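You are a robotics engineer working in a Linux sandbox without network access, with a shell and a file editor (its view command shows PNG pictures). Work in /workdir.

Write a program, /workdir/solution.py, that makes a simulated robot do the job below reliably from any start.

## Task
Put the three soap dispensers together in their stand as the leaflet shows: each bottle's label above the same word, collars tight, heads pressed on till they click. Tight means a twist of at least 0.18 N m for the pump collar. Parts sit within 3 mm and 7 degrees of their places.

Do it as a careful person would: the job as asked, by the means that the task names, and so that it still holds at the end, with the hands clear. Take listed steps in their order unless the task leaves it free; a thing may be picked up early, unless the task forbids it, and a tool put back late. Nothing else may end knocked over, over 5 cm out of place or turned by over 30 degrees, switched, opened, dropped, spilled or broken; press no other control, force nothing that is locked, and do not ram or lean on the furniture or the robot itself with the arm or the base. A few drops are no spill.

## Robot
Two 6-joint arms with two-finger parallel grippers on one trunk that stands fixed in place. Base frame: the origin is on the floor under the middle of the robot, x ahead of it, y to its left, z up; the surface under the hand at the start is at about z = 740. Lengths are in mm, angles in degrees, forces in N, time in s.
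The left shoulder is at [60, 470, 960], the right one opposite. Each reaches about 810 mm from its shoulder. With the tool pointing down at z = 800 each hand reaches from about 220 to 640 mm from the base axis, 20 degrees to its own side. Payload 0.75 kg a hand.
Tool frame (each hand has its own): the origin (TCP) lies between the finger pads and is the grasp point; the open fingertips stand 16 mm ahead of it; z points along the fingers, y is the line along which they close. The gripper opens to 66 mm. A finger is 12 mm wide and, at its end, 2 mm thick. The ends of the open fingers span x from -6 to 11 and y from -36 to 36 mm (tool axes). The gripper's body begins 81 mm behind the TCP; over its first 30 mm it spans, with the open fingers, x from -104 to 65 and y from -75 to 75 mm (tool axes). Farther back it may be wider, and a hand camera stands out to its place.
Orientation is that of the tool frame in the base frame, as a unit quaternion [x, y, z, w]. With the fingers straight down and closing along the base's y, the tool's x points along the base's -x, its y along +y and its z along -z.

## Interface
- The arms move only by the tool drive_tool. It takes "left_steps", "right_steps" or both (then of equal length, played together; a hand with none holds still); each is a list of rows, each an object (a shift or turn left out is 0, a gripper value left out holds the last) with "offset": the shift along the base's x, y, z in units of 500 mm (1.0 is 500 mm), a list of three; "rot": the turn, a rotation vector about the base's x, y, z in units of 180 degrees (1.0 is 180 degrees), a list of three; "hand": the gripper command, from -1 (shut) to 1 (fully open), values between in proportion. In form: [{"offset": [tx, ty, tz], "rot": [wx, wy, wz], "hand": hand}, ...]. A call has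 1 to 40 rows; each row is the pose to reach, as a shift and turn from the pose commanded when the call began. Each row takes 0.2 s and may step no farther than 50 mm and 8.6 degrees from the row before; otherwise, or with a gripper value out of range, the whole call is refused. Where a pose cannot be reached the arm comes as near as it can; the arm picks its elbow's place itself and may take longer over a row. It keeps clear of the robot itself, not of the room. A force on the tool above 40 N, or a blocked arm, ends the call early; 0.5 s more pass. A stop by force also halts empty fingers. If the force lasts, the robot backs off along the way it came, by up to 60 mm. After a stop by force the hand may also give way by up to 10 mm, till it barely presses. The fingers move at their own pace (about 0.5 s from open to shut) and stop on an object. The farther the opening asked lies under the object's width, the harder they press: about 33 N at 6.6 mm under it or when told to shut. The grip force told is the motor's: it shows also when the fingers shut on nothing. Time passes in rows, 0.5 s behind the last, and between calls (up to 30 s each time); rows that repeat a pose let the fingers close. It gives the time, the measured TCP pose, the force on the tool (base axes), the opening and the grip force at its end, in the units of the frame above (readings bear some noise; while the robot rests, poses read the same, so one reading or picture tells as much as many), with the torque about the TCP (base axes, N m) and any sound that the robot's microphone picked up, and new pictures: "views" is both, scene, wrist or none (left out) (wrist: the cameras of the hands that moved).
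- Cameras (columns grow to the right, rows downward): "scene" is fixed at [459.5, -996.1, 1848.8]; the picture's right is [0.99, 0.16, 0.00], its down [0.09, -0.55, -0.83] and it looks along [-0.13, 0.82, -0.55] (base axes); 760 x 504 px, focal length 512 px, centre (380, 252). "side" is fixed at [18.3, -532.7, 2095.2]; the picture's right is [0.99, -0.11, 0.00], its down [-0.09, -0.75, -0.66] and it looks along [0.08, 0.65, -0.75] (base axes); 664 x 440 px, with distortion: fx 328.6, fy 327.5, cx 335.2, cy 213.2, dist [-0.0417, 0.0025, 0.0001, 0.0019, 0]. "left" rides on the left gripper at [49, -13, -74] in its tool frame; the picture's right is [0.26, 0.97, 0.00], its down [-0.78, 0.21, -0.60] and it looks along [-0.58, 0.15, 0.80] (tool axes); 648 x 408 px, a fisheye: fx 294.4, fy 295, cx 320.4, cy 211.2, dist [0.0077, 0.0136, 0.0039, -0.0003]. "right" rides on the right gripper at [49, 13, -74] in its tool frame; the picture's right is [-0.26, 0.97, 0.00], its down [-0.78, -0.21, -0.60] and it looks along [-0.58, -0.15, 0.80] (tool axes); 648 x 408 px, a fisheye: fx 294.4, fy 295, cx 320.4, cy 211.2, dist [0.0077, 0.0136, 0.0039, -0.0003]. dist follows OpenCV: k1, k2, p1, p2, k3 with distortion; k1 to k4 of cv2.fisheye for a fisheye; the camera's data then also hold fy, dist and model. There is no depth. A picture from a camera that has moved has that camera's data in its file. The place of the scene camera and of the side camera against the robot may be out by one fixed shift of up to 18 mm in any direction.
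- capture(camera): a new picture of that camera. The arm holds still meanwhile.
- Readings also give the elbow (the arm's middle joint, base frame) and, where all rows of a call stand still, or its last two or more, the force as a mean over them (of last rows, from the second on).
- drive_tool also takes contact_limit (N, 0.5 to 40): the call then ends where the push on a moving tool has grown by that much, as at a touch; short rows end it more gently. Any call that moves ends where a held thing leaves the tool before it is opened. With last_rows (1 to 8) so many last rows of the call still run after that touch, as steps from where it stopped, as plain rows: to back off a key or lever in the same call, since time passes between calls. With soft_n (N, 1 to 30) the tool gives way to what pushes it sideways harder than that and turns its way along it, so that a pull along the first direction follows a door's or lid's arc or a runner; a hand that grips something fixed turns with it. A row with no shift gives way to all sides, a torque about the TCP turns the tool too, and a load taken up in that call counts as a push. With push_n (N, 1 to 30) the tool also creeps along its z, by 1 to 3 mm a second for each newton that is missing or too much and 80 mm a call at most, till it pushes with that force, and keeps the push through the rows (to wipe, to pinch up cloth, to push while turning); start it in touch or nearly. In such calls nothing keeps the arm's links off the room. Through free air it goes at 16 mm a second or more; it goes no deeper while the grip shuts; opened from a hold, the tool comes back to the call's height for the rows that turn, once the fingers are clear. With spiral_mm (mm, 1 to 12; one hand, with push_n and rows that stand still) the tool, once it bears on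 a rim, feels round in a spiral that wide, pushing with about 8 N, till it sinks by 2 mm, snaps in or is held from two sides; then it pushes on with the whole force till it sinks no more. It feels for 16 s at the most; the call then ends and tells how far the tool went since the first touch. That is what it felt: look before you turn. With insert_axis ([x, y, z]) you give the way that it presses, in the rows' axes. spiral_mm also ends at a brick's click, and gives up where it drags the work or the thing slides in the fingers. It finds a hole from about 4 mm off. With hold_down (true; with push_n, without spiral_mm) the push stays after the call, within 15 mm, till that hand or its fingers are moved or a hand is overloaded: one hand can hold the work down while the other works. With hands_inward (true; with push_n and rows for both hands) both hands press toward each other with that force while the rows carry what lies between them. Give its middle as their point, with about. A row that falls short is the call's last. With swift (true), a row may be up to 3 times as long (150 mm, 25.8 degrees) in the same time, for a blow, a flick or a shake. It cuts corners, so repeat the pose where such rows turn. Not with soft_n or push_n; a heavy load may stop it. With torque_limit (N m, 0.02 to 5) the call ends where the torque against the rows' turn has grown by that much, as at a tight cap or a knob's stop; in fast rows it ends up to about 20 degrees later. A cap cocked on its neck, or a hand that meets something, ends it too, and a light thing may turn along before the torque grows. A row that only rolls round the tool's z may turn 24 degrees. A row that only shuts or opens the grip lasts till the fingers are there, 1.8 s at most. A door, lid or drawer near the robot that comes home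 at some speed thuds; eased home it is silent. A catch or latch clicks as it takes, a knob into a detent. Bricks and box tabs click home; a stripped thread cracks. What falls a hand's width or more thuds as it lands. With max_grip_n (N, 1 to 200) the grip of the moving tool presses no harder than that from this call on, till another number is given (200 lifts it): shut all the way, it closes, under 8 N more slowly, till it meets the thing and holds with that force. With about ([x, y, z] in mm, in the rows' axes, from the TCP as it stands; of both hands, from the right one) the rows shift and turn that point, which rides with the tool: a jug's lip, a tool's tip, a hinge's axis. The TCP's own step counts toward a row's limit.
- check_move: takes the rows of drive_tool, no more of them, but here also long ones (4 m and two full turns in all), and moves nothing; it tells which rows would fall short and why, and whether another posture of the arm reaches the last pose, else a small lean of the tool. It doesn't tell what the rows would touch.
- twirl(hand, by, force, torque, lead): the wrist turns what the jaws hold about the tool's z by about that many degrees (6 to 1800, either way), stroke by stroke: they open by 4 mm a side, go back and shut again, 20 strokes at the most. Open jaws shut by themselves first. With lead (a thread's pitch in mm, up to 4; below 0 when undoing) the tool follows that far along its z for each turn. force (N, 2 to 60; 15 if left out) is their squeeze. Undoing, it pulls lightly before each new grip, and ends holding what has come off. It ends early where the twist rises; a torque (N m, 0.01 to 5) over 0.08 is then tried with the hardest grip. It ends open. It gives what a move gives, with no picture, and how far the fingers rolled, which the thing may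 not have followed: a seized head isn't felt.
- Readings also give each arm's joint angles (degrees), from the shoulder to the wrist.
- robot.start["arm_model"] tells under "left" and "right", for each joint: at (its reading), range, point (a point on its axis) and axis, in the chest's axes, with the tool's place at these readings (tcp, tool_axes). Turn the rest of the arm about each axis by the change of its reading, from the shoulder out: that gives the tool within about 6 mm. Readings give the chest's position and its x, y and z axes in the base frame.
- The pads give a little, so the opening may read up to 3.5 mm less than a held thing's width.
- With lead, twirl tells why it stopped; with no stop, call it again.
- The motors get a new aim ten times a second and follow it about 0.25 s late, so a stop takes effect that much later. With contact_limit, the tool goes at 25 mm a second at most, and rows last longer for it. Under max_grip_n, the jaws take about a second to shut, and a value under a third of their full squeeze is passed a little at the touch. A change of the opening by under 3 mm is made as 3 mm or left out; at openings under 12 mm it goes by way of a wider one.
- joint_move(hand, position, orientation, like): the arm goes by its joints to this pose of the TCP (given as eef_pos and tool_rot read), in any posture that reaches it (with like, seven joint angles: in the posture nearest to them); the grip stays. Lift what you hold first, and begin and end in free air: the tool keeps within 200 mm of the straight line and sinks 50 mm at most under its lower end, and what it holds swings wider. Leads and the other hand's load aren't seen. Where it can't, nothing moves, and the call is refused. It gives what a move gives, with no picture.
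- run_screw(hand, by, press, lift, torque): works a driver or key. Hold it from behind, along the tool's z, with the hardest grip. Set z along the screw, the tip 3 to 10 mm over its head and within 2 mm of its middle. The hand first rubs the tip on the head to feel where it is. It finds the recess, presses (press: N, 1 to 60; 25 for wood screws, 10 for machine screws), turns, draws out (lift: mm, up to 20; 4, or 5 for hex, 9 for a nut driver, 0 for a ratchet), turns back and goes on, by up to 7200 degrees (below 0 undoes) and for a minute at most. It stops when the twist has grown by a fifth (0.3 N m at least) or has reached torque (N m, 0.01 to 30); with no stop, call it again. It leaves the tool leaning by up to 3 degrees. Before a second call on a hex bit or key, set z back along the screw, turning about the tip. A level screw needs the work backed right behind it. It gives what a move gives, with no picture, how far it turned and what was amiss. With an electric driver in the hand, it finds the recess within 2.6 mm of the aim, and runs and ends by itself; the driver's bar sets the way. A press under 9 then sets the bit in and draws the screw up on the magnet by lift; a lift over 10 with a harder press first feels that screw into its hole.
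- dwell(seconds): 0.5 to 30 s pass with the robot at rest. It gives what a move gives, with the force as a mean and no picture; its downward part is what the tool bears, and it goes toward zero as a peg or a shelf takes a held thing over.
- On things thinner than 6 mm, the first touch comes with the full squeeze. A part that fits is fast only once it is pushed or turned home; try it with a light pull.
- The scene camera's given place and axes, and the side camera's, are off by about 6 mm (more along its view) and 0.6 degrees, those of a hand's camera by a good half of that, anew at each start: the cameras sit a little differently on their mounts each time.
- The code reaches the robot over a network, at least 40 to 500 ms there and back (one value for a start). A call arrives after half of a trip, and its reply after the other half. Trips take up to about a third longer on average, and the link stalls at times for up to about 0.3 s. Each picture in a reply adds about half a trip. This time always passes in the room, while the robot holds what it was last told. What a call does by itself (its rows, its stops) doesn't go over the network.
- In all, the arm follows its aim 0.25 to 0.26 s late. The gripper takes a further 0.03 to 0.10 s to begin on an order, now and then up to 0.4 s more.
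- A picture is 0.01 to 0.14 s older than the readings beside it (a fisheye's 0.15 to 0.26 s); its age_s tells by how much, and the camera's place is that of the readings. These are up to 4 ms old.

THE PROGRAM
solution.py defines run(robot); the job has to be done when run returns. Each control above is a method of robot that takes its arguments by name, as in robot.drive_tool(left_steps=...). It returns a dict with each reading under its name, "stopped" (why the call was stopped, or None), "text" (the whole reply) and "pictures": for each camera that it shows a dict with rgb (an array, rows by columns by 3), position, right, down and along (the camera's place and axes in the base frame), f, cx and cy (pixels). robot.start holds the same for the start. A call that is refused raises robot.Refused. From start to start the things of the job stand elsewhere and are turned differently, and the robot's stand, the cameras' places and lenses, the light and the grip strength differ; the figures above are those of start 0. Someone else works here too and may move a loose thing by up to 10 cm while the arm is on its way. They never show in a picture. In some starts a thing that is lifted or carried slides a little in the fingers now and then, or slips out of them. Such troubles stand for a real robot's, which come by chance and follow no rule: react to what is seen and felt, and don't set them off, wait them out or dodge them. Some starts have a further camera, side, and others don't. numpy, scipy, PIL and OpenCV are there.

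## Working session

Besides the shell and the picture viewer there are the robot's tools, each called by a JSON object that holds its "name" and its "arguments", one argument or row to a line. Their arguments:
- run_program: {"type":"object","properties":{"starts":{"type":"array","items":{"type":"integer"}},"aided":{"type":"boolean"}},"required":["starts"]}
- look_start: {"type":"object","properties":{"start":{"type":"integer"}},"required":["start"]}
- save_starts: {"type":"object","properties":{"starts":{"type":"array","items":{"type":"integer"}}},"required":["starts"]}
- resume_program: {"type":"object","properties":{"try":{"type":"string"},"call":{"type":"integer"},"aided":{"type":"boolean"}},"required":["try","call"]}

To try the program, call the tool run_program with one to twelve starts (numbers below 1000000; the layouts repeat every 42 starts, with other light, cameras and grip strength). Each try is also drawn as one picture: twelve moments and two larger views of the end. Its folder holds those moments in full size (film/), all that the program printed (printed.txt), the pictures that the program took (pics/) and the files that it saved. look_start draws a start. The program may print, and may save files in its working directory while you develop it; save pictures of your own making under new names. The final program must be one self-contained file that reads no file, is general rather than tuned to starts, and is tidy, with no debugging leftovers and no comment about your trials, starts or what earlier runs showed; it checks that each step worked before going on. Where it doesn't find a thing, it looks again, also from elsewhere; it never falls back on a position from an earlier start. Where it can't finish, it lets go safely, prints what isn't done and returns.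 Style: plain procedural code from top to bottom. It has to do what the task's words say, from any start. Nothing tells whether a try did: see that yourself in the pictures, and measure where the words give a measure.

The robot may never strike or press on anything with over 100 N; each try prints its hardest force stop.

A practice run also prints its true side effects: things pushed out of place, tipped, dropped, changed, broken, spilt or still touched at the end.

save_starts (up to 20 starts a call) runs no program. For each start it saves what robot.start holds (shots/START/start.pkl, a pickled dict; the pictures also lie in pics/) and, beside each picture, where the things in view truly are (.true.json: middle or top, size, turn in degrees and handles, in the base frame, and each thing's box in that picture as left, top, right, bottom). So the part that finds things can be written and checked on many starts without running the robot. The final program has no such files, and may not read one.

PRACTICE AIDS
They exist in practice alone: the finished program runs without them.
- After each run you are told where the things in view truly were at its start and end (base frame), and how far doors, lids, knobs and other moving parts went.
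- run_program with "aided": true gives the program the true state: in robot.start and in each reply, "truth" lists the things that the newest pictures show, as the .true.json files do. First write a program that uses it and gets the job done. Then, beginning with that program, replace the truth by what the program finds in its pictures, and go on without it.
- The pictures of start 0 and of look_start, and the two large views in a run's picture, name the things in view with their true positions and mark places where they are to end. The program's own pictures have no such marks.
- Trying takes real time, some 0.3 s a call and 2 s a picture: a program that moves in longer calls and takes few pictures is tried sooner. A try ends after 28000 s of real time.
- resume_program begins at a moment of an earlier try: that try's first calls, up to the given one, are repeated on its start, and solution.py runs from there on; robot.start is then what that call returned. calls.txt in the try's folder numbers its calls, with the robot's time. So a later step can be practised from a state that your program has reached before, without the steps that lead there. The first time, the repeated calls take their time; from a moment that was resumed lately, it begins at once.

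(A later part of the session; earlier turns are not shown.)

```bash
cd /workdir; cat src/d_shapes.py src/f_plan.py; cat exp/dev.py exp/p1.py tools/build.sh
```

```text
# ---------------------------------------------------------------- shapes, and fitting their outlines to pictures

# A shape has rounds (radius, from z, to z) and bores about its z axis, blocks and pockets (middle, half sizes,
# corner radius). Its x axis is the way of the spout, the label or the stand's words.
PITCH = 90
SHAPES = {
    'seal': {'rounds': [(7.7, 0, 6.4), (12.1, 6.4, 9)], 'bores': [(6.3, 0, 9)]},
    'collar': {'rounds': [(17.1, 0, 18)], 'bores': [(6.5, 14.4, 18), (13.3, 0, 14.4)]},
    'spring': {'rounds': [(8.4, 0, 15.5)], 'bores': [(6.9, 0, 15.5)]},
    'head': {'rounds': [(11, 0, 13), (13, 13, 19.2), (11.1, 19.2, 21)], 'bores': [(4.5, 0, 10)],
             'blocks': [((24, 0, 16.1), (12.4, 3.9, 3.1), 1)]},
    'pump': {'rounds': [(2.4, -73.5, -25), (5.5, -25, 0), (11.8, 0, 1.8), (5.9, 1.8, 21), (3.8, 21, 30.5)]},
    'bottle': {'rounds': [(12.3, 88, 107)], 'bores': [(8.8, 60, 107)],
               'blocks': [((0, 0, 44.8), (24.9, 24.9, 44.8), 4)]},
    'stand': {'blocks': [((0, 0, 17), (39.7, 134.8, 17), 1)],
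              'pockets': [((0, k * PITCH, 23), (26.5, 26.5, 11), 0) for k in (-1, 0, 1)]},
    'rack': {'blocks': [((0, 0, 4), (45, 95, 4), 1), ((0, 0, 42), (18, 85, 42), 1)]},
    'board': {'blocks': [((0, 0, -6), (175, 440, 6), 1)]},
}


def skin_points(shape):
    """Points on the outer edges of each piece of a shape."""
    ring = np.array([rot_z(angle)[:, 0] for angle in range(0, 360, 30)])
    pieces = [np.vstack([r * ring + low * UP, r * ring + high * UP]) for r, low, high in shape.get('rounds', ())]
    return pieces + [box_points(*np.transpose([np.subtract(middle, half), np.add(middle, half)]), step=45)
                     for middle, half, _ in shape.get('blocks', ())]


def box_points(*ranges, step=20):
    grid = np.meshgrid(*[np.linspace(low, high, int((high - low) / step) + 2) for low, high in ranges])
    return np.stack(grid, -1).reshape(-1, 3)


def new_thing(kind, p, R, **more):
    pieces = skin_points(SHAPES[kind])
    skin = np.vstack(pieces)
    middle = np.array([0, 0, (skin[:, 2].min() + skin[:, 2].max()) / 2])
    return dict(kind=kind, shape=SHAPES[kind], p=np.array(p, float), R=R, pieces=pieces, skin=skin, middle=middle,
                radius=norm(skin - middle).max(), spacing={'board': 12, 'stand': 5, 'rack': 5, 'bottle': 2.5}.get(kind, 1.5),
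                pivot=10 * UP if kind == 'pump' else middle, **more)


def box_distance(excess):
    return norm(np.maximum(excess, 0)) + np.minimum(excess.max(-1), 0)


def distance(shape, points):
    """Signed distance of points, given in the shape's own axes."""
    radius, z = norm(points[..., :2]), points[..., 2]

    def to_round(r, low, high, extra=0):
        return box_distance(np.stack([radius - r, abs(z - (low + high) / 2) - (high - low) / 2 - extra], -1))
    solid = np.min([to_round(*part) for part in shape.get('rounds', ())] +
                   [box_distance(abs(points - middle) - half + corner) - corner
                    for middle, half, corner in shape.get('blocks', ())], 0)
    for bore in shape.get('bores', ()):
        solid = np.maximum(solid, -to_round(*bore, .6))
    for middle, half, _ in shape.get('pockets', ()):
        solid = np.maximum(solid, -box_distance(abs(points - middle) - half - [0, 0, .6]))
    return solid


def in_thing(thing, points):
    return (points - thing['p']) @ thing['R']


def on_thing(thing, points):
    return np.asarray(points, float) @ thing['R'].T + thing['p']


def outline(shape, eye, spacing):
    """Points and tangents of the edges that face an eye, all in the shape's own axes."""
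    points, tangents = [], []

    def add_line(a, b):
        count = int(norm(b - a) / spacing + .6)
        points.append(a + np.outer((np.arange(count) + .5) / max(count, 1), b - a))
        tangents.append(np.tile(unit(b - a), (count, 1)))
    rounds, bores = shape.get('rounds', []), shape.get('bores', [])
    for r, low, high in rounds + bores:
        angle = np.linspace(0, 2 * np.pi, int(2 * np.pi * r / spacing) + 4, endpoint=False)
        ring = np.stack([np.cos(angle), np.sin(angle), 0 * angle], 1)
        for z, out in ((low, -1), (high, 1)):
            rim = r * ring + z * UP
            if (r, low, high) in rounds:
                edge = distance(shape, rim + .8 * (ring + out * UP)) > .9
            else:
                edge = (distance(shape, rim + .5 * (ring + out * UP)) > -.2) & (abs(distance(shape, rim)) < .2)
            points.append(rim[edge])
            tangents.append(np.cross(UP, ring)[edge])
        if (r, low, high) in rounds and norm(eye[:2]) > r:
            for side in (1, -1):
                foot = rot_z(heading(eye) + side * np.degrees(np.arccos(r / norm(eye[:2]))))[:, 0] * r
                add_line(foot + low * UP, foot + high * UP)
    for middle, half, corner in shape.get('blocks', []) + shape.get('pockets', []):
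        for along, u, v in (np.roll(np.eye(3), k, 0) for k in range(3)):
            for a, b in ((u, v), (u, -v), (-u, v), (-u, -v)):
                core = middle + (a + b) * (np.array(half) - corner)
                facing = [(eye - core) @ face > corner for face in (a, b)]
                normal = unit(a + b)
                if facing[0] != facing[1]:
                    normal = unit(np.cross(along, eye - core))
                    normal *= np.sign(normal @ (a + b))
                if corner < 2 and (corner or (a + b)[2] > 0) or facing[0] != facing[1] and corner:
                    reach = along * (np.array(half) - corner)
                    add_line(core + corner * normal - reach, core + corner * normal + reach)
    points, tangents = np.vstack(points), np.vstack(tangents)
    toward = unit(eye - points)[:, None] * np.r_[0, .7:20:1.3, np.geomspace(21, 120, 14)][:, None]
    seen = distance(shape, points[:, None] + toward).min(1) > -.25
    return points[seen], tangents[seen]


def seen_outline(thing, view, covers=()):
    """A thing's edges in a picture: points, pixels and the edges' directions there (as doubled angles)."""
    eye = in_thing(thing, view['eye'])
    points, tangents = outline(thing['shape'], eye, thing['spacing'] * max(1, norm(eye) / 200))
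    points, tangents = on_thing(thing, points), tangents @ thing['R'].T
    pixels = project(view, points)
    way = unit(project(view, points + .1 * tangents) - pixels)
    seen = is_clear(view, pixels)
    line = np.linspace(middle_of(thing), view['eye'], 30)
    beside_board = thing['kind'] != 'board' and inside_board(line[0]) < 0
    for cover in [*covers, S['board']] if beside_board else covers:
        if distance(cover['shape'], in_thing(cover, line)).min() < thing['radius'] + 8 and len(points):
            sight = np.linspace(points + 2 * unit(view['eye'] - points), view['eye'], 50)
            seen &= distance(cover['shape'], in_thing(cover, sight)).min(0) > 1.5
    doubled = np.stack([way[:, 1] ** 2 - way[:, 0] ** 2, -2 * way[:, 0] * way[:, 1]], 1)
    return points[seen], pixels[seen], doubled[seen]


def edge_strength(view, pixels, doubled, blur):
    """0 to 1: how plainly the picture has an edge of the right direction at each pixel."""
    size, flat = view['rgb'].shape[1::-1], pixels.reshape(-1, 2)
    low = np.clip(flat.min(0) - 3 * blur - 3, 0, np.subtract(size, 8)).astype(int)
    high = np.clip(flat.max(0) + 3 * blur + 4, low + 8, size).astype(int)
    patch = cv2.GaussianBlur(view['rgb'][low[1]:high[1], low[0]:high[0]].astype(np.float32), (0, 0), blur)
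    gx, gy = cv2.Sobel(patch, -1, 1, 0, scale=1 / 8), cv2.Sobel(patch, -1, 0, 1, scale=1 / 8)
    gain = (blur ** 2 + .6) / (cv2.blur(patch.mean(2), (15, 15)) + 30) ** 2
    field = np.dstack([(gx * gx - gy * gy).sum(2) * gain, 2 * (gx * gy).sum(2) * gain]).astype(np.float32)
    strength = np.sqrt(np.maximum((sample(field, pixels - low) * doubled).sum(-1), 0))
    return strength / (strength + .08)


def fit(thing, views, spread, covers=(), rounds=7, axes=np.eye(3)):
    """Shift and turn a thing till its outline lies on the pictures' edges.

    The spread (mm and degrees, along and about the axes) is how far it may be off. Returns a copy with the mean strength of those edges as its score."""
    thing, spread = dict(thing), np.array(spread, float)
    random, cover, moved = np.random.default_rng(0), np.diag(spread ** 2), np.zeros(6)
    for step in range(rounds + 1):
        if step in (0, 2, 4):
            edges = [(view, *seen_outline(thing, view, covers)) for view in views]
            edges = [(view, in_thing(thing, points), doubled) for view, points, _, doubled in edges if len(points) > 5]
        if not edges:
            return dict(thing, score=0., count=0)
        tries = random.multivariate_normal(np.zeros(6), cover, 1 if step == rounds else 240 if step else 700)
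        tries[0] = 0
        total, count = 0, 0
        pivot = on_thing(thing, thing['pivot'])
        for view, local, doubled in edges:
            points = on_thing(thing, local)
            pixels = project(view, points)
            changes = [np.broadcast_to(axis, points.shape) for axis in axes.T]
            changes += [np.radians(np.cross(axis, points - pivot)) for axis in axes.T]
            effect = np.array([project(view, points + change) - pixels for change in changes])
            shifts = (tries @ effect.reshape(6, -1)).reshape(len(tries), -1, 2)
            blur = np.clip(.3 * shifts.std(0).mean(), .7, 3.5)
            total = total + edge_strength(view, pixels + shifts, doubled, blur).sum(1)
            count += len(points)
        if step == rounds:
            # The faces of a collar that lies on its side mirror the wood, which weakens their edges.
            mirrors = thing['kind'] == 'collar' and abs(thing['R'][2, 2]) < .5
            return dict(thing, score=float(total[0] / count) + .13 * mirrors, count=count)
        merit = total / count - .004 * (((moved + tries) / (spread + 1e-6)) ** 2).sum(1)
        best = tries[np.argsort(-merit)[:14]]
        change = best[:4].mean(0) if step else best[0]
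        cover = .8 * (best - change).T @ (best - change) / len(best) + .1 * cover
        moved += change
        turn = rot(axes @ change[3:])
        thing['R'], thing['p'] = turn @ thing['R'], pivot + axes @ change[:3] + turn @ (thing['p'] - pivot)


# ---------------------------------------------------------------- choosing how to hold a thing and where to put it

# Width between the pads, height of the pads' contact on the thing, the fingertips' lead over that contact, squeeze.
GRIPS = {'bottle': (49.8, 76, 9, 200), 'seal': (24.2, 7.7, 3.2, 14), 'pump': (11.8, 12, 6, 200),
         'collar': (34.2, 11.5, 6.5, 200), 'spring': (16.8, 10.5, 5, 12), 'head': (26, 16, 6, 200),
         'rack': (36, 71, 9, 200)}
GRIP_YAWS = {'bottle': (0, 90, 180, -90), 'rack': (90, -90),
             'head': [side + yaw for yaw in (0, 20, -20, 38, -38, 50, -50) for side in (0, 180)]}
# A head that lies on its side is taken from the spout's tip to the back of its cap.
LENGTHWISE_YAWS = (90, -90, 78, -78, 102, -102)
LENGTHWISE = {'contact': np.array([11.7, 0, 16]), 'width': 49.4, 'gap': 63, 'rough': False}
SPINS = range(-180, 180, 15)
TILTS = (0, 12, -12, 24, -24, 35, -35, 45, -45, 55)
STEEP_TILTS = (-55, 68, -68, 80, -80, 90, -90, 105, -105, 120, -120, 135, -135, 150, -150, 180)
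# Let go at this lean, a thing still rights itself.
RIGHTING = {'bottle': 10, 'seal': 38, 'collar': 34, 'spring': 24, 'head': 20}


def contact_on_tool(thing):
    return np.array([2.5, 0, 16 - GRIPS[thing['kind']][2]])


def tilt_of(R):
    return np.degrees(np.arccos(np.clip(R[2, 2], -1, 1)))


def is_tilted(thing):
    return bool(tilt_of(thing['R']) > 8)


def is_askew(thing):
    """Whether it is not taken standing, by a planned grip."""
    return is_tilted(thing) or thing['rough']


def nearer_hand(point):
    return min(HANDS, key=lambda hand: norm(point - shoulder(hand)))


def raised(thing, p, R):
    """How much higher than at p the pads have to touch a thing for the fingers to clear the ground."""
    points = (hand_points(thing['gap']) - contact_on_tool(thing)) @ R.T + p
    return max(0, 2 - over_ground(points).min())


def approach(thing, R):
    return -R[:, 2] if is_askew(thing) else UP


def pose_cost(hand, p, R, point, gap, things, away, limit=np.inf):
    """How awkward it is to reach a pose of the tool from that far away; infinite where it can't be done."""
    postures = []
    for place in (p, p + away):
        postures.append(joints_for(hand, place, R, point, 2))
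        if postures[-1] is None:
            return np.inf
    low, high = postures
    tight = np.minimum(postures - JOINT_LOW, JOINT_HIGH - postures).min(0)
    cost = np.maximum(0, 14 - tight).sum() + max(0, 60 - low[2]) + abs(low[[3, 5]]).sum() / 40
    cost += sum(25 for other, place, axes in S['failed'] if other == hand and norm(place - p) < 110
                and np.trace(axes.T @ R) > 2.85)
    least = 12
    for q, width in ((low, gap), ((low + high) / 2, gap), (high, 66)):
        if cost + 3 * (12 - least) > limit:
            return np.inf
        above, beside = clearance(hand, q, width, things)
        least = min(least, beside)
        if above < 1.5 or least < 2:
            return np.inf
    return cost + 3 * (12 - least)


def cheapest(hand, thing, options, things, lift, limit):
    """The best of some options (cost, place of the pads' contact, tool axes) under a limit, or None."""
    best = None
    for cost, p, R in sorted(options, key=lambda option: option[0]):
        if cost >= limit:
            break
        rise_by = raised(thing, p, R)
        if rise_by < max(6.5 * is_askew(thing), 1.2 * GRIPS[thing['kind']][2]):
            cost += 6 * rise_by + (0 if is_askew(thing) else 25 * max(0, rise_by - 1.5))
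            away = lift * UP if lift else 45 * approach(thing, R)
            cost += pose_cost(hand, p + rise_by * UP, R, contact_on_tool(thing), thing['gap'], things, away,
                              limit - cost)
            if cost < limit:
                limit, best = cost, (cost, p, R)
    return best


def apart_from(point, things):
    """The things, but for those of a dispenser that stands at this point."""
    stacked = [part for stack in S['stacks'] for part in stack if norm((stack[0]['p'] - point)[:2]) < 30]
    return [thing for thing in things if not is_among(thing, stacked)]


def planned_grips(thing):
    """The extra cost, the pinch and the tool's axes in the thing's of each grip. A round thing takes any of several."""
    kind, (width, height) = thing['kind'], GRIPS[thing['kind']][:2]
    across = {'contact': height * UP, 'width': width, 'gap': min(66, width + 14), 'rough': False}
    for tilt in TILTS + STEEP_TILTS * is_tilted(thing):
        for yaws in [[yaw] for yaw in GRIP_YAWS[kind]] if kind in GRIP_YAWS else [SPINS]:
            # A finger hides a pump from a camera that looks straight down, and a spout is in the way of a slanting grip.
            slant = abs((yaws[0] + 90) % 180 - 90) * (kind == 'head')
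            extra = 40 * (kind == 'pump' and tilt < -15) + max(0, slant - 30) * (1 + 2 * is_tilted(thing))
            yield extra, across, [tool_frame(yaw, tilt) for yaw in yaws]
        for yaw in LENGTHWISE_YAWS if kind == 'head' and is_tilted(thing) else ():
            yield 0, LENGTHWISE, [tool_frame(yaw, tilt)]


def rough_grips(thing):
    """Grips from any side, with the width that the pads would meet. Square ones that can't miss cost least."""
    sweep, levels = box_points((-8, 8), (-40, 40), (-9, 9), step=2.1), (thing['middle'][2], GRIPS[thing['kind']][1])
    for tilt, lean, yaw, level in itertools.product(TILTS, (0, 15, -15), SPINS, levels):
        p, R = on_thing(thing, level * UP), tool_frame(yaw, tilt) @ rot([lean, 0, 0])
        if all(joints_for(hand, p, R) is None for hand in HANDS):
            continue
        for _ in range(2):
            near = sweep[distance(thing['shape'], in_thing(thing, p + sweep @ R.T)) < .5]
            met = near[(abs(near[:, 0]) < 3) & (near[:, 2] < 4), 1]
            if len(met) < 10:
                break
            span, p = np.ptp(near[:, 1]), p + R[:, 1] * (near[:, 1].min() + near[:, 1].max()) / 2
            p = p + raised(dict(thing, gap=span + 11), p, R) * UP
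        else:
            skew, aside = tilt_of(thing['R'].T @ R[:, [2, 0, 1]]) % 90, norm(np.cross(p - on_thing(thing, level * UP), R[:, 1]))
            pinch = {'contact': in_thing(thing, p), 'width': np.ptp(met), 'gap': min(66, span + 11), 'rough': True}
            if aside < 9:
                yield 2 * min(skew, 90 - skew) + 7 * (span - np.ptp(met)) + aside ** 2 + span / 2, pinch, [thing['R'].T @ R]


def plan_transfer(thing, grips, places, others, beside, lift, limit=np.inf):
    """The cheapest hand, grip and goal for moving a thing. For a grip, places() gives the options at the goal."""
    drawn_out = 85 if thing['kind'] == 'pump' and not is_tilted(thing) else 0
    others, best = apart_from(thing['p'], others), {'cost': limit}
    for (extra, pinch, tools), hand in itertools.product(grips(thing), HANDS):
        held = dict(thing, **pinch)
        options = [(extra + tilt_of(-thing['R'] @ R) / 2, on_thing(held, held['contact']), thing['R'] @ R) for R in tools]
        start = cheapest(hand, held, options, others, drawn_out, best['cost'])
        if start:
            options = [(start[0] + cost + tilt_of(-R), p, R) for cost, p, R in places(held, tools[0])]
            end = cheapest(hand, held, options, beside, lift, best['cost'])
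            if end:
                grip = thing['R'].T @ start[2]
                R = end[2] @ grip.T
                best = {'cost': end[0], 'hand': hand, 'grip': grip, 'pinch': pinch, 'p': end[1] - R @ held['contact'], 'R': R}
    return best if 'hand' in best else {'cost': np.inf}


def room_round(spots, things):
    return np.min([distance(thing['shape'], in_thing(thing, spots + 3 * UP)) for thing in things], 0)


def free_spots(thing, others, ghosts):
    """Level spots with room round them that are handy for one arm or for both, and how awkward each is."""
    spots = box_points((200, 620), (-560, 640), (0, 0), step=14)[::2]
    spots[:, 2] = ground_under(spots)
    width = {'bottle': 35, 'head': 30}.get(thing['kind'], thing['radius'])
    width = max(width, thing['radius']) if is_tilted(thing) else width
    rim = (width + 12) * np.array([rot_z(angle)[:, 0] for angle in range(0, 360, 45)])
    level = (inside_board(spots) > width + 8) | (inside_board(spots) < -width - 20)
    level &= over_table(spots[:, None] + rim).all(1) & (from_leaflets(spots) > 90)
    room = room_round(spots, others + ghosts) - width
    tall = room_round(spots, [other for other in others + ghosts[-1:] if other['kind'] in ('bottle', 'stand', 'rack')])
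    crowding = np.maximum(0, 40 - room) + np.maximum(0, 75 - tall) + 15 * (inside_board(spots) < 0)
    crowding[~level | (room < 22)] = np.inf
    reach = np.array([norm((spots - shoulder(hand))[:, :2]) for hand in HANDS])
    awkward = (np.maximum(0, reach - 500) + np.maximum(0, 340 - reach)) / 4
    chosen = []
    for cost in [*awkward, awkward.sum(0)] * 2:
        cost = cost + crowding + norm((spots - thing['p'])[:, :2]) / 80
        for _, spot in chosen:
            cost[norm(spots - spot) < 55] = np.inf
        if cost.min() < np.inf:
            chosen.append((crowding[cost.argmin()] + awkward.min(0)[cost.argmin()], spots[cost.argmin()]))
    return chosen


def contact_at_rest(held, R):
    """Where the pads touch a thing that rests, turned so, with its middle over the origin."""
    return R @ (held['contact'] - held['middle']) * [1, 1, 0] + ((held['contact'] - held['skin']) @ R[2]).max() * UP


def plan_relay(thing, onward=None, ghosts=()):
    """A transfer to a free spot, from which the onward plan costs little. The thing ends upright if that can be."""
    kind, others = thing['kind'], standing_things([thing])
    spots = free_spots(thing, others, list(ghosts))

    @functools.cache
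    def upright_rests():
        rests = []
        for (cost, spot), yaws in itertools.product(spots, [[yaw] for yaw in SPINS[::2]] if kind in GRIP_YAWS else [SPINS]):
            ahead = onward(dict(thing, p=spot, R=rot_z(yaws[0])), others)['cost'] if onward else 0
            rests += [(cost + 2 * ahead, spot, yaw) for yaw in yaws if ahead < np.inf]
        return rests

    def standing(held, grip):
        for lean in np.linspace(-1, 1, 5) * RIGHTING[kind] if is_tilted(thing) else [0]:
            R = rot(lean * grip[:, 1])
            if tilt_of(-R @ grip) < 95:
                contact = contact_at_rest(held, R)
                yield from ((cost + 1.5 * abs(lean), spot + rot_z(yaw) @ contact, rot_z(yaw) @ R @ grip)
                            for cost, spot, yaw in upright_rests())

    def lying(held, grip):
        for (cost, spot), lean, turn in itertools.product(spots, (85, -85, 70, -70, 100, -100), (0, 20, -20)):
            R = rot(lean * grip[:, 1])
            contact, yaw = contact_at_rest(held, R), heading(shoulder(nearer_hand(spot)) - spot) - heading(R[:, 2]) + turn
            cost += abs(turn) + abs(abs(lean) - 85) + 3 * contact[2] + 40 * abs(R[2, 0]) * (kind == 'head')
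            yield cost, spot + rot_z(yaw) @ contact, rot_z(yaw) @ R @ grip
    plan = plan_transfer(thing, planned_grips, standing, others, others, 45) if kind in RIGHTING else {'cost': np.inf}
    if plan['cost'] == np.inf and is_tilted(thing):
        plan = plan_transfer(thing, planned_grips, lying, others, others, 45)
    return plan


def plan_retrieval(thing):
    """For a thing that no planned grip reaches: any grip, to lay it in the open as it lay, its top toward a shoulder."""
    others = standing_things([thing])
    spots = free_spots(thing, others, [])

    def as_it_lay(held, grip):
        for (cost, spot), yaw in itertools.product(spots, SPINS):
            R = rot_z(yaw) @ thing['R']
            toward = unit((shoulder(nearer_hand(spot)) - spot) * [1, 1, 0]) @ R[:, 2]
            yield cost + 30 * (1 - toward), spot + contact_at_rest(held, R), R @ grip
    return plan_transfer(thing, rough_grips, as_it_lay, others, others, 45)
KIND={'seal':'seal','collar':'collar','spring':'spring','head':'head','soap':'pump','bottle':'bottle','stand':'stand','board':'rack'}
def log(*a):
    with open('dev.txt','a') as f: f.write(' '.join(map(str,['%d %.0fs'%(S['robot'].n,S['reply']['clock']),*a]))+'\n')
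def extra(o): return [l[:150] for l in o['text'].splitlines() if not l.startswith(('left_','right_','clock','chest','left joints','right joints','stops so far','head pan'))]
def bare(t): return {k:v for k,v in t.items() if k not in('views','on','shape','pieces','skin')}
def truth_of(t):
    c=[u for u in S['robot'].truth or [] if 'leaflet' not in u['name'] and [v for n,v in KIND.items() if n in u['name']][:1]==[t['kind']]]
    if not c: return None
    u=min(c,key=lambda u:norm(u['centre']-middle_of(t))); return 'T',[int(x) for x in u['centre'][:2]],u['yaw'],u['tilt'] or 0,u['foot_top_z']
def say(t): return '%s%s %s yaw %.0f tilt %.0f'%(t['kind'],t.get('colour','')[:1],t['p'].round(1),heading(t['R'][:,0]),tilt_of(t['R'])) if 'kind' in t else '-'
def scene(tag): S['robot'].note(tag,dict({k:S[k] for k in ('offset','shift','lean','mount','board','leaflets','table','wood')},things=[bare(t) for t in S['things']]))
def traced(name,after=None,before=None):
    f=globals()[name]
    def g(*a,**k):
        if before: before(*a,**k)
        r=f(*a,**k)
        if after: after(r,*a,**k)
        return r
    globals()[name]=g
traced('find_pose',lambda r,kinds,spot,views,known,names,tilts:(log('pose',spot[:2],kinds,len(tilts),say(r),'merit %.2f score %.2f'%(r['merit'],r.get('score',0))),S['robot'].note('pose',(kinds,spot,names,tilts,bare(r),[bare(t) for t in known]))))
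traced('look_round',lambda r,p,*a,**k:log('looked',p,[(v['hand'],int(norm(v['eye']-p))) for v in r]))
traced('play',lambda r,aims,gaps,**k:extra(r) and log('  !',extra(r)))
traced('search',lambda r,v:(log('searched',len(S['things']),'cpu %.0f'%_tm.process_time()),scene('scene')))
traced('find_leaflets',lambda r,*a:(scene('cal'),log('room cpu %.0f'%_tm.process_time())))
def dv(t): return '%s %s s%.2f'%(say(t),truth_of(t),t.get('score',0))
def pl(p): return 'inf' if p['cost']==np.inf else '%s cost %.0f grip %.0f/%.0f'%(p['hand'],p['cost'],heading(-p['grip'][:,0]),tilt_of(-p['grip'])*np.sign(-p['grip'][2,0]+1e-9))
_fit=fit
def fit(t,views,spread,*a,**k):
    import sys
    r=_fit(t,views,spread,*a,**k); who=sys._getframe(1).f_code.co_name
    if who=='<genexpr>': who=sys._getframe(2).f_code.co_name
    if who in('pick','look_at_load','look_at_seat','inspect','set_down','tighten','pull','check_stack'):
        log('   ',who,t['kind'],'d',(r['p']-t['p']).round(1),rotvec(r['R']@t['R'].T).round(1),'s%.2f/%d'%(r['score'],r['count']),truth_of(r) or '')
        S['robot'].note('fit',(who,bare(t),bare(r),[v['hand'] for v in views],spread))
    return r
traced('fit_part',before=lambda t,k,p:log('FIT',dv(t),'pocket',k,pl(p),'cpu %.0f'%_tm.process_time()))
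traced('relay',before=lambda t,p:log('RELAY',dv(t),pl(p),'to',p['p'].round(),'lean %.0f'%tilt_of(p['R']),'cpu %.0f'%_tm.process_time()))
traced('pull',before=lambda w:log('PULL',dv(w[0]),'to',say(w[-1])))
traced('plan_pull',lambda r,w:log('   ',pl(r),r['contact'],r['count']))
traced('haul',lambda r,h,p,R,f:log('    haul',(place_of(h,STAND_CONTACT)-p).round(1),rotvec(pose(h)[1]@R.T).round(1),f.round(),opening(h)))
traced('tighten',before=lambda s:log('TIGHTEN',dv(s[3])))
traced('turn_collar',lambda r,h,c,a,s,**k:log('    turn %.0f'%c['turned'],'twist %.2f'%twist_felt(h),opening(h),(place_of(h,np.array([0,0,16.]))-c['p']).round(1),'STOP' if r else ''))
traced('carry_to',lambda r,h,p,R,level=0.,speed=10,within=0.:log('    carry %.0f'%p[2],(place_of(h,on_thing(S['held'][h]['hold'],level*UP))-p-level*R[:,2]).round(1)))
traced('is_gripping',lambda r,h,w:log('    grip',opening(h),r))
traced('put_back',before=lambda h:log('PUT BACK',h))
traced('look_again',before=lambda:log('LOOK AGAIN',S['lost']))
traced('bear_down',lambda r,h,f,*a,**k:log('    press',f,place_of(h)[2].round(1)))
traced('look_for_label',lambda r,b:log('    label',b['colour'],b['label'].round(2)))
_print=print
def print(*a):
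    log('##',*a)
    if a[0].startswith('Disp'): _print(*a)
MOST_TROUBLES=9
_run=run
def run(robot):
    try: _run(Logged(robot))
    finally: scene('end')
    if S['robot'].truth: final_report()
def final_report():
    st=of_kind('stand')
    if st and any(S['stacks']):
        for k in (-1,1): look_round(on_thing(st[0],[0,45*k,110]),1,130)
        for h in HANDS: park(h)
_trim=trim_aim
def trim_aim(h,goal):
    (p,R),(g,G)=forward(h,S['q'][h]),forward(h,goal); S['robot'].note('trim',(h,p-g,rotvec(G.T@R),S['trims'][h],goal))
    if norm(p-g)>6: log('   trim',h,(p-g).round(1),S['trims'][h])
    _trim(h,goal)
_nm0=next_move
def next_move():
    if S['reply']['clock']>2500 and not any(t is not None for t in S['held'].values()): log('CAP'); S['troubles']=99; return
    _nm0()
#!/bin/bash
# usage: build.sh expfile
cd /workdir; cat src/*.py tools/devlog.py exp/dev.py "$@" > solution.py; python -m py_compile solution.py && wc -l solution.py
```

```bash
cd /workdir; grep -n "FIT head" -A14 runs/022_start1208/dev.txt | cut -c1-230; echo; grep -n "FIT head" -A14 runs/022_start1204/dev.txt | cut -c1-230
```

```text
373:407 1173s FIT head [ 444.  -211.2  751.7] yaw 60 tilt 0 ('T', [339, 168], 88.0, 0, [752.0, 773.0]) s0.65 pocket 0 right cost 2 grip -0/0 cpu 101
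374-409 1184s     pick head d [-0.3 -0.  -0. ] [ 0.   0.  -0.3] s0.64/206 ('T', [339, 168], 88.0, 0, [752.0, 773.0])
375-411 1188s     grip 24.6 True
376-412 1192s     look_at_load head d [-0.1 -0.3 -0. ] [-0.   0.6 -0.2] s0.65/157 ('T', [339, 168], 88.0, 0, [752.0, 773.0])
377-412 1192s     look_at_seat collar d [-0.4  0.2  0.2] [0. 0. 0.] s0.74/116 ('T', [332, -46], -56.0, 0, [862.0, 880.0])
378-413 1194s     carry 920 [ 0.1 -0.5 -1. ]
379-414 1196s     carry 908 [-0.1 -0.2  0.2]
380-415 1197s     carry 900 [0.6 1.2 3.6]
381-416 1199s     press 12 910.5
382-417 1201s   ! ['heard: snap']
383-417 1201s     press 16 905.4
384-419 1204s     inspect head d [0.3 0.2 1.2] [-0.  -0.  -0.7] s0.67/209 ('T', [339, 168], 88.0, 0, [752.0, 773.0])
385-419 1204s     inspect head d [0.1 0.1 1.3] [-0.6  0.3 -0.7] s0.67/208 ('T', [339, 168], 88.0, 0, [752.0, 773.0])
386-419 1204s     inspect head d [0.3 0.2 1.4] [-0.2 -0.1 -0.7] s0.67/209 ('T', [339, 168], 88.0, 0, [752.0, 773.0])
387:419 1204s FIT head [ 443.7 -378.8  739.7] yaw 30 tilt 0 ('T', [339, 168], 88.0, 0, [752.0, 773.0]) s0.62 pocket 1 right cost 2 grip 20/0 cpu 103
388-420 1210s     pick head d [-0.1  0.2 -0.4] [-0.  -0.  -0.8] s0.64/192 ('T', [339, 168], 88.0, 0, [752.0, 773.0])
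389-423 1215s     grip 24.6 True
390-424 1221s     look_at_load head d [ 0.  -0.3  0.2] [-0.1  0.3 -1.2] s0.49/137 ('T', [339, 168], 88.0, 0, [752.0, 773.0])
391-424 1221s     look_at_load head d [-0.1 -0.4  0.6] [-0.3  0.  -1.4] s0.49/136 ('T', [339, 168], 88.0, 0, [752.0, 773.0])
392-424 1221s     look_at_load head d [-0.6  0.1  1.1] [-0.4  0.8  8.1] s0.63/134 ('T', [339, 168], 88.0, 0, [752.0, 773.0])
393-424 1221s     look_at_seat collar d [-0.5  2.2  0.3] [0. 0. 0.] s0.73/119 ('T', [332, -46], -56.0, 0, [862.0, 880.0])
394-425 1223s     carry 920 [ 1.6 -0.6 -0.4]
395-428 1227s     carry 908 [ 0.1 -0.5  0.6]
396-429 1228s     carry 900 [0.4 0.9 3.7]
397-430 1230s     press 12 910.7
398-431 1232s   ! ['heard: snap']
399-431 1232s     press 16 906.1
400-433 1235s     inspect head d [ 0.2 -0.3  1.1] [0.  0.  1.6] s0.64/209 ('T', [339, 168], 88.0, 0, [752.0, 773.0])
401-433 1235s     inspect head d [-0.1 -0.4  1.2] [-0.2  0.8  1.5] s0.63/196 ('T', [339, 168], 88.0, 0, [752.0, 773.0])
--
403:433 1235s FIT head [329.7 165.1 751.9] yaw -26 tilt 0 ('T', [339, 168], 88.0, 0, [752.0, 773.0]) s0.54 pocket 2 left cost 1 grip -20/0 cpu 104
404-435 1245s     pick head d [-0.2 -0.7 -0. ] [0.  0.  2.2] s0.50/209 ('T', [339, 168], 88.0, 0, [752.0, 773.0])
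405-437 1249s     grip 24.6 True
406-438 1253s     look_at_load head d [-0.   0.1 -0.1] [0.1 0.6 0.8] s0.48/163 ('T', [364, 40], 112.0, 0, [919.0, 940.0])
407-438 1253s     look_at_load head d [-0.  -0.  -0.3] [-0.1  1.   1.3] s0.49/165 ('T', [364, 40], 112.0, 0, [919.0, 940.0])
408-438 1253s     look_at_load head d [-0.2 -0.  -0.2] [-0.2  1.1  1.2] s0.49/165 ('T', [364, 40], 112.0, 0, [919.0, 940.0])
409-438 1253s     look_at_seat collar d [ 0.1 -0.4  0.1] [0. 0. 0.] s0.69/124 ('T', [331, 45], -42.0, 0, [862.0, 880.0])
410-439 1256s     carry 919 [ 0.1 -0.3 -0.4]
411-442 1260s     carry 907 [ 0.3 -0.5  1.8]
412-443 1261s     carry 899 [0.3 0.2 3.3]
413-444 1263s     press 12 911.7
414-445 1264s   ! ['heard: snap']
415-445 1264s     press 16 906.9
416-447 1268s     inspect head d [0.3 0.5 1.4] [0.  0.  1.7] s0.48/210 ('T', [342, 49], 111.0, 0, [896.0, 917.0])
417-447 1268s     inspect head d [-0.1  0.8  1.8] [1.  0.9 1.8] s0.48/212 ('T', [342, 49], 111.0, 0, [896.0, 917.0])

325:379 951s FIT head [ 459.6 -121.3  752. ] yaw -29 tilt 0 ('T', [420, -241], -30.0, 0, [752.0, 773.0]) s0.66 pocket 2 right cost 4 grip 160/0 cpu 113
326-381 964s     pick head d [ 0.4  0.  -0.1] [ 0.   0.  -0.3] s0.64/207 ('T', [420, -241], -30.0, 0, [752.0, 773.0])
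327-388 972s     grip 24.5 True
328-389 979s     look_at_load head d [-0.1 -0.2 -0.1] [0.  0.1 1.1] s0.65/155 ('T', [420, -241], -30.0, 0, [752.0, 773.0])
329-389 979s     look_at_seat collar d [-0.4  0.4 -0.2] [0. 0. 0.] s0.69/123 ('T', [323, -52], 84.0, 0, [862.0, 880.0])
330-390 981s     carry 921 [ 1.6 -2.  -0.2]
331-395 986s     carry 909 [ 1.5  0.6 -0.5]
332-396 987s     carry 901 [1.  0.2 3.5]
333-397 989s     press 12 910.2
334-398 990s   ! ['heard: snap']
335-398 990s     press 16 905.9
336-400 994s     inspect head d [ 0.7 -0.2  1. ] [0.  0.  0.5] s0.67/208 ('T', [420, -241], -30.0, 0, [752.0, 773.0])
337-400 994s     inspect head d [0.9 0.  1.1] [ 0.7 -0.6  0.6] s0.68/208 ('T', [420, -241], -30.0, 0, [752.0, 773.0])
338-400 994s     inspect head d [ 1.  -0.1  1.3] [ 0.2 -1.   0.6] s0.67/206 ('T', [420, -241], -30.0, 0, [752.0, 773.0])
339:400 994s FIT head [ 430.8 -226.6  752. ] yaw -120 tilt 0 ('T', [420, -241], -30.0, 0, [752.0, 773.0]) s0.63 pocket 1 right cost 2 grip -160/0 cpu 115
340-401 1000s     pick head d [-0.4  0.4  0.1] [ 0.  -0.   0.5] s0.61/210 ('T', [420, -241], -30.0, 0, [752.0, 773.0])
341-404 1004s     grip 24.5 True
342-405 1009s     look_at_load head d [ 0.1 -0.  -0.4] [ 0.1 -0.3  0.1] s0.71/153 ('T', [333, -43], -89.0, 0, [919.0, 940.0])
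343-405 1009s     look_at_seat collar d [ 0.7 -0.5  0.1] [0. 0. 0.] s0.73/101 ('T', [323, -52], 84.0, 0, [862.0, 880.0])
344-406 1011s     carry 921 [ 0.6 -0.9 -0. ]
345-409 1014s     carry 909 [-0.   0.1 -0. ]
346-410 1015s     carry 901 [0.2 0.5 3.4]
347-411 1017s   ! ['heard: snap']
348-411 1017s     press 12 906.6
349-413 1020s     inspect head d [0.2 0.2 1.6] [0.  0.  7.5] s0.65/192 ('T', [311, -54], -81.0, 1, [896.0, 918.0])
350-413 1020s     inspect head d [-0.2  0.   1.7] [-1.2  1.3 -3.4] s0.53/210 ('T', [311, -54], -81.0, 1, [896.0, 918.0])
351-413 1020s     inspect head d [-0.4 -0.2  1.9] [-2.   1.8 -3.3] s0.53/211 ('T', [311, -54], -81.0, 1, [896.0, 918.0])
352-413 1020s RELAY rack [ 557.  -204.5  752. ] yaw 1 tilt 0 None s0.55 right cost 100 grip -90/-35 to [430.  82. 752.] lean 0 cpu 117
353-414 1027s     pick rack d [0.5 0.3 1. ] [0.  0.  0.3] s0.58/156 
--
388:443 1166s FIT head [ 510.5 -267.6  751.6] yaw -0 tilt 0 ('T', [311, -54], -81.0, 1, [896.0, 918.0]) s0.66 pocket 0 right cost 27 grip 20/-12 cpu 162
389-444 1172s     pick head d [-0.2 -0.5  0.1] [0.  0.  0.1] s0.67/176 ('T', [311, -54], -81.0, 1, [896.0, 918.0])
390-447 1177s     grip 24.5 True
391-448 1185s     look_at_load head d [-0.4 -0.2  0.3] [-0.2  0.2  0.8] s0.63/137 ('T', [311, -54], -81.0, 1, [896.0, 918.0])
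392-448 1185s     look_at_seat collar d [ 0.7 -0.  -0.1] [0. 0. 0.] s0.79/79 ('T', [321, 38], -89.0, 0, [862.0, 880.0])
393-449 1187s     carry 921 [ 0.8  0.2 -1.2]
394-453 1191s     carry 909 [-0.3  0.1  1.6]
395-454 1192s     carry 901 [0.9 0.3 4.2]
396-455 1194s     press 12 913.3
397-456 1195s   ! ['heard: snap']
398-456 1195s     press 16 908.7
399-458 1198s     inspect head d [ 0.1 -0.1  1.4] [0.  0.  0.4] s0.66/176 ('T', [311, -54], -81.0, 1, [896.0, 918.0])
400-458 1198s     inspect head d [0.6 0.5 2.1] [ 2.  -1.3  0.4] s0.67/183 ('T', [311, -54], -81.0, 1, [896.0, 918.0])
401-458 1198s     inspect head d [0.8 0.7 2.5] [ 2.6 -1.7  0.5] s0.67/188 ('T', [311, -54], -81.0, 1, [896.0, 918.0])
402-458 1198s RELAY rack [429.1  81.1 753.4] yaw 1 tilt 0 None s0.56 right cost 100 grip -90/-35 to [ 557. -204.  752.] lean 0 cpu 164
```

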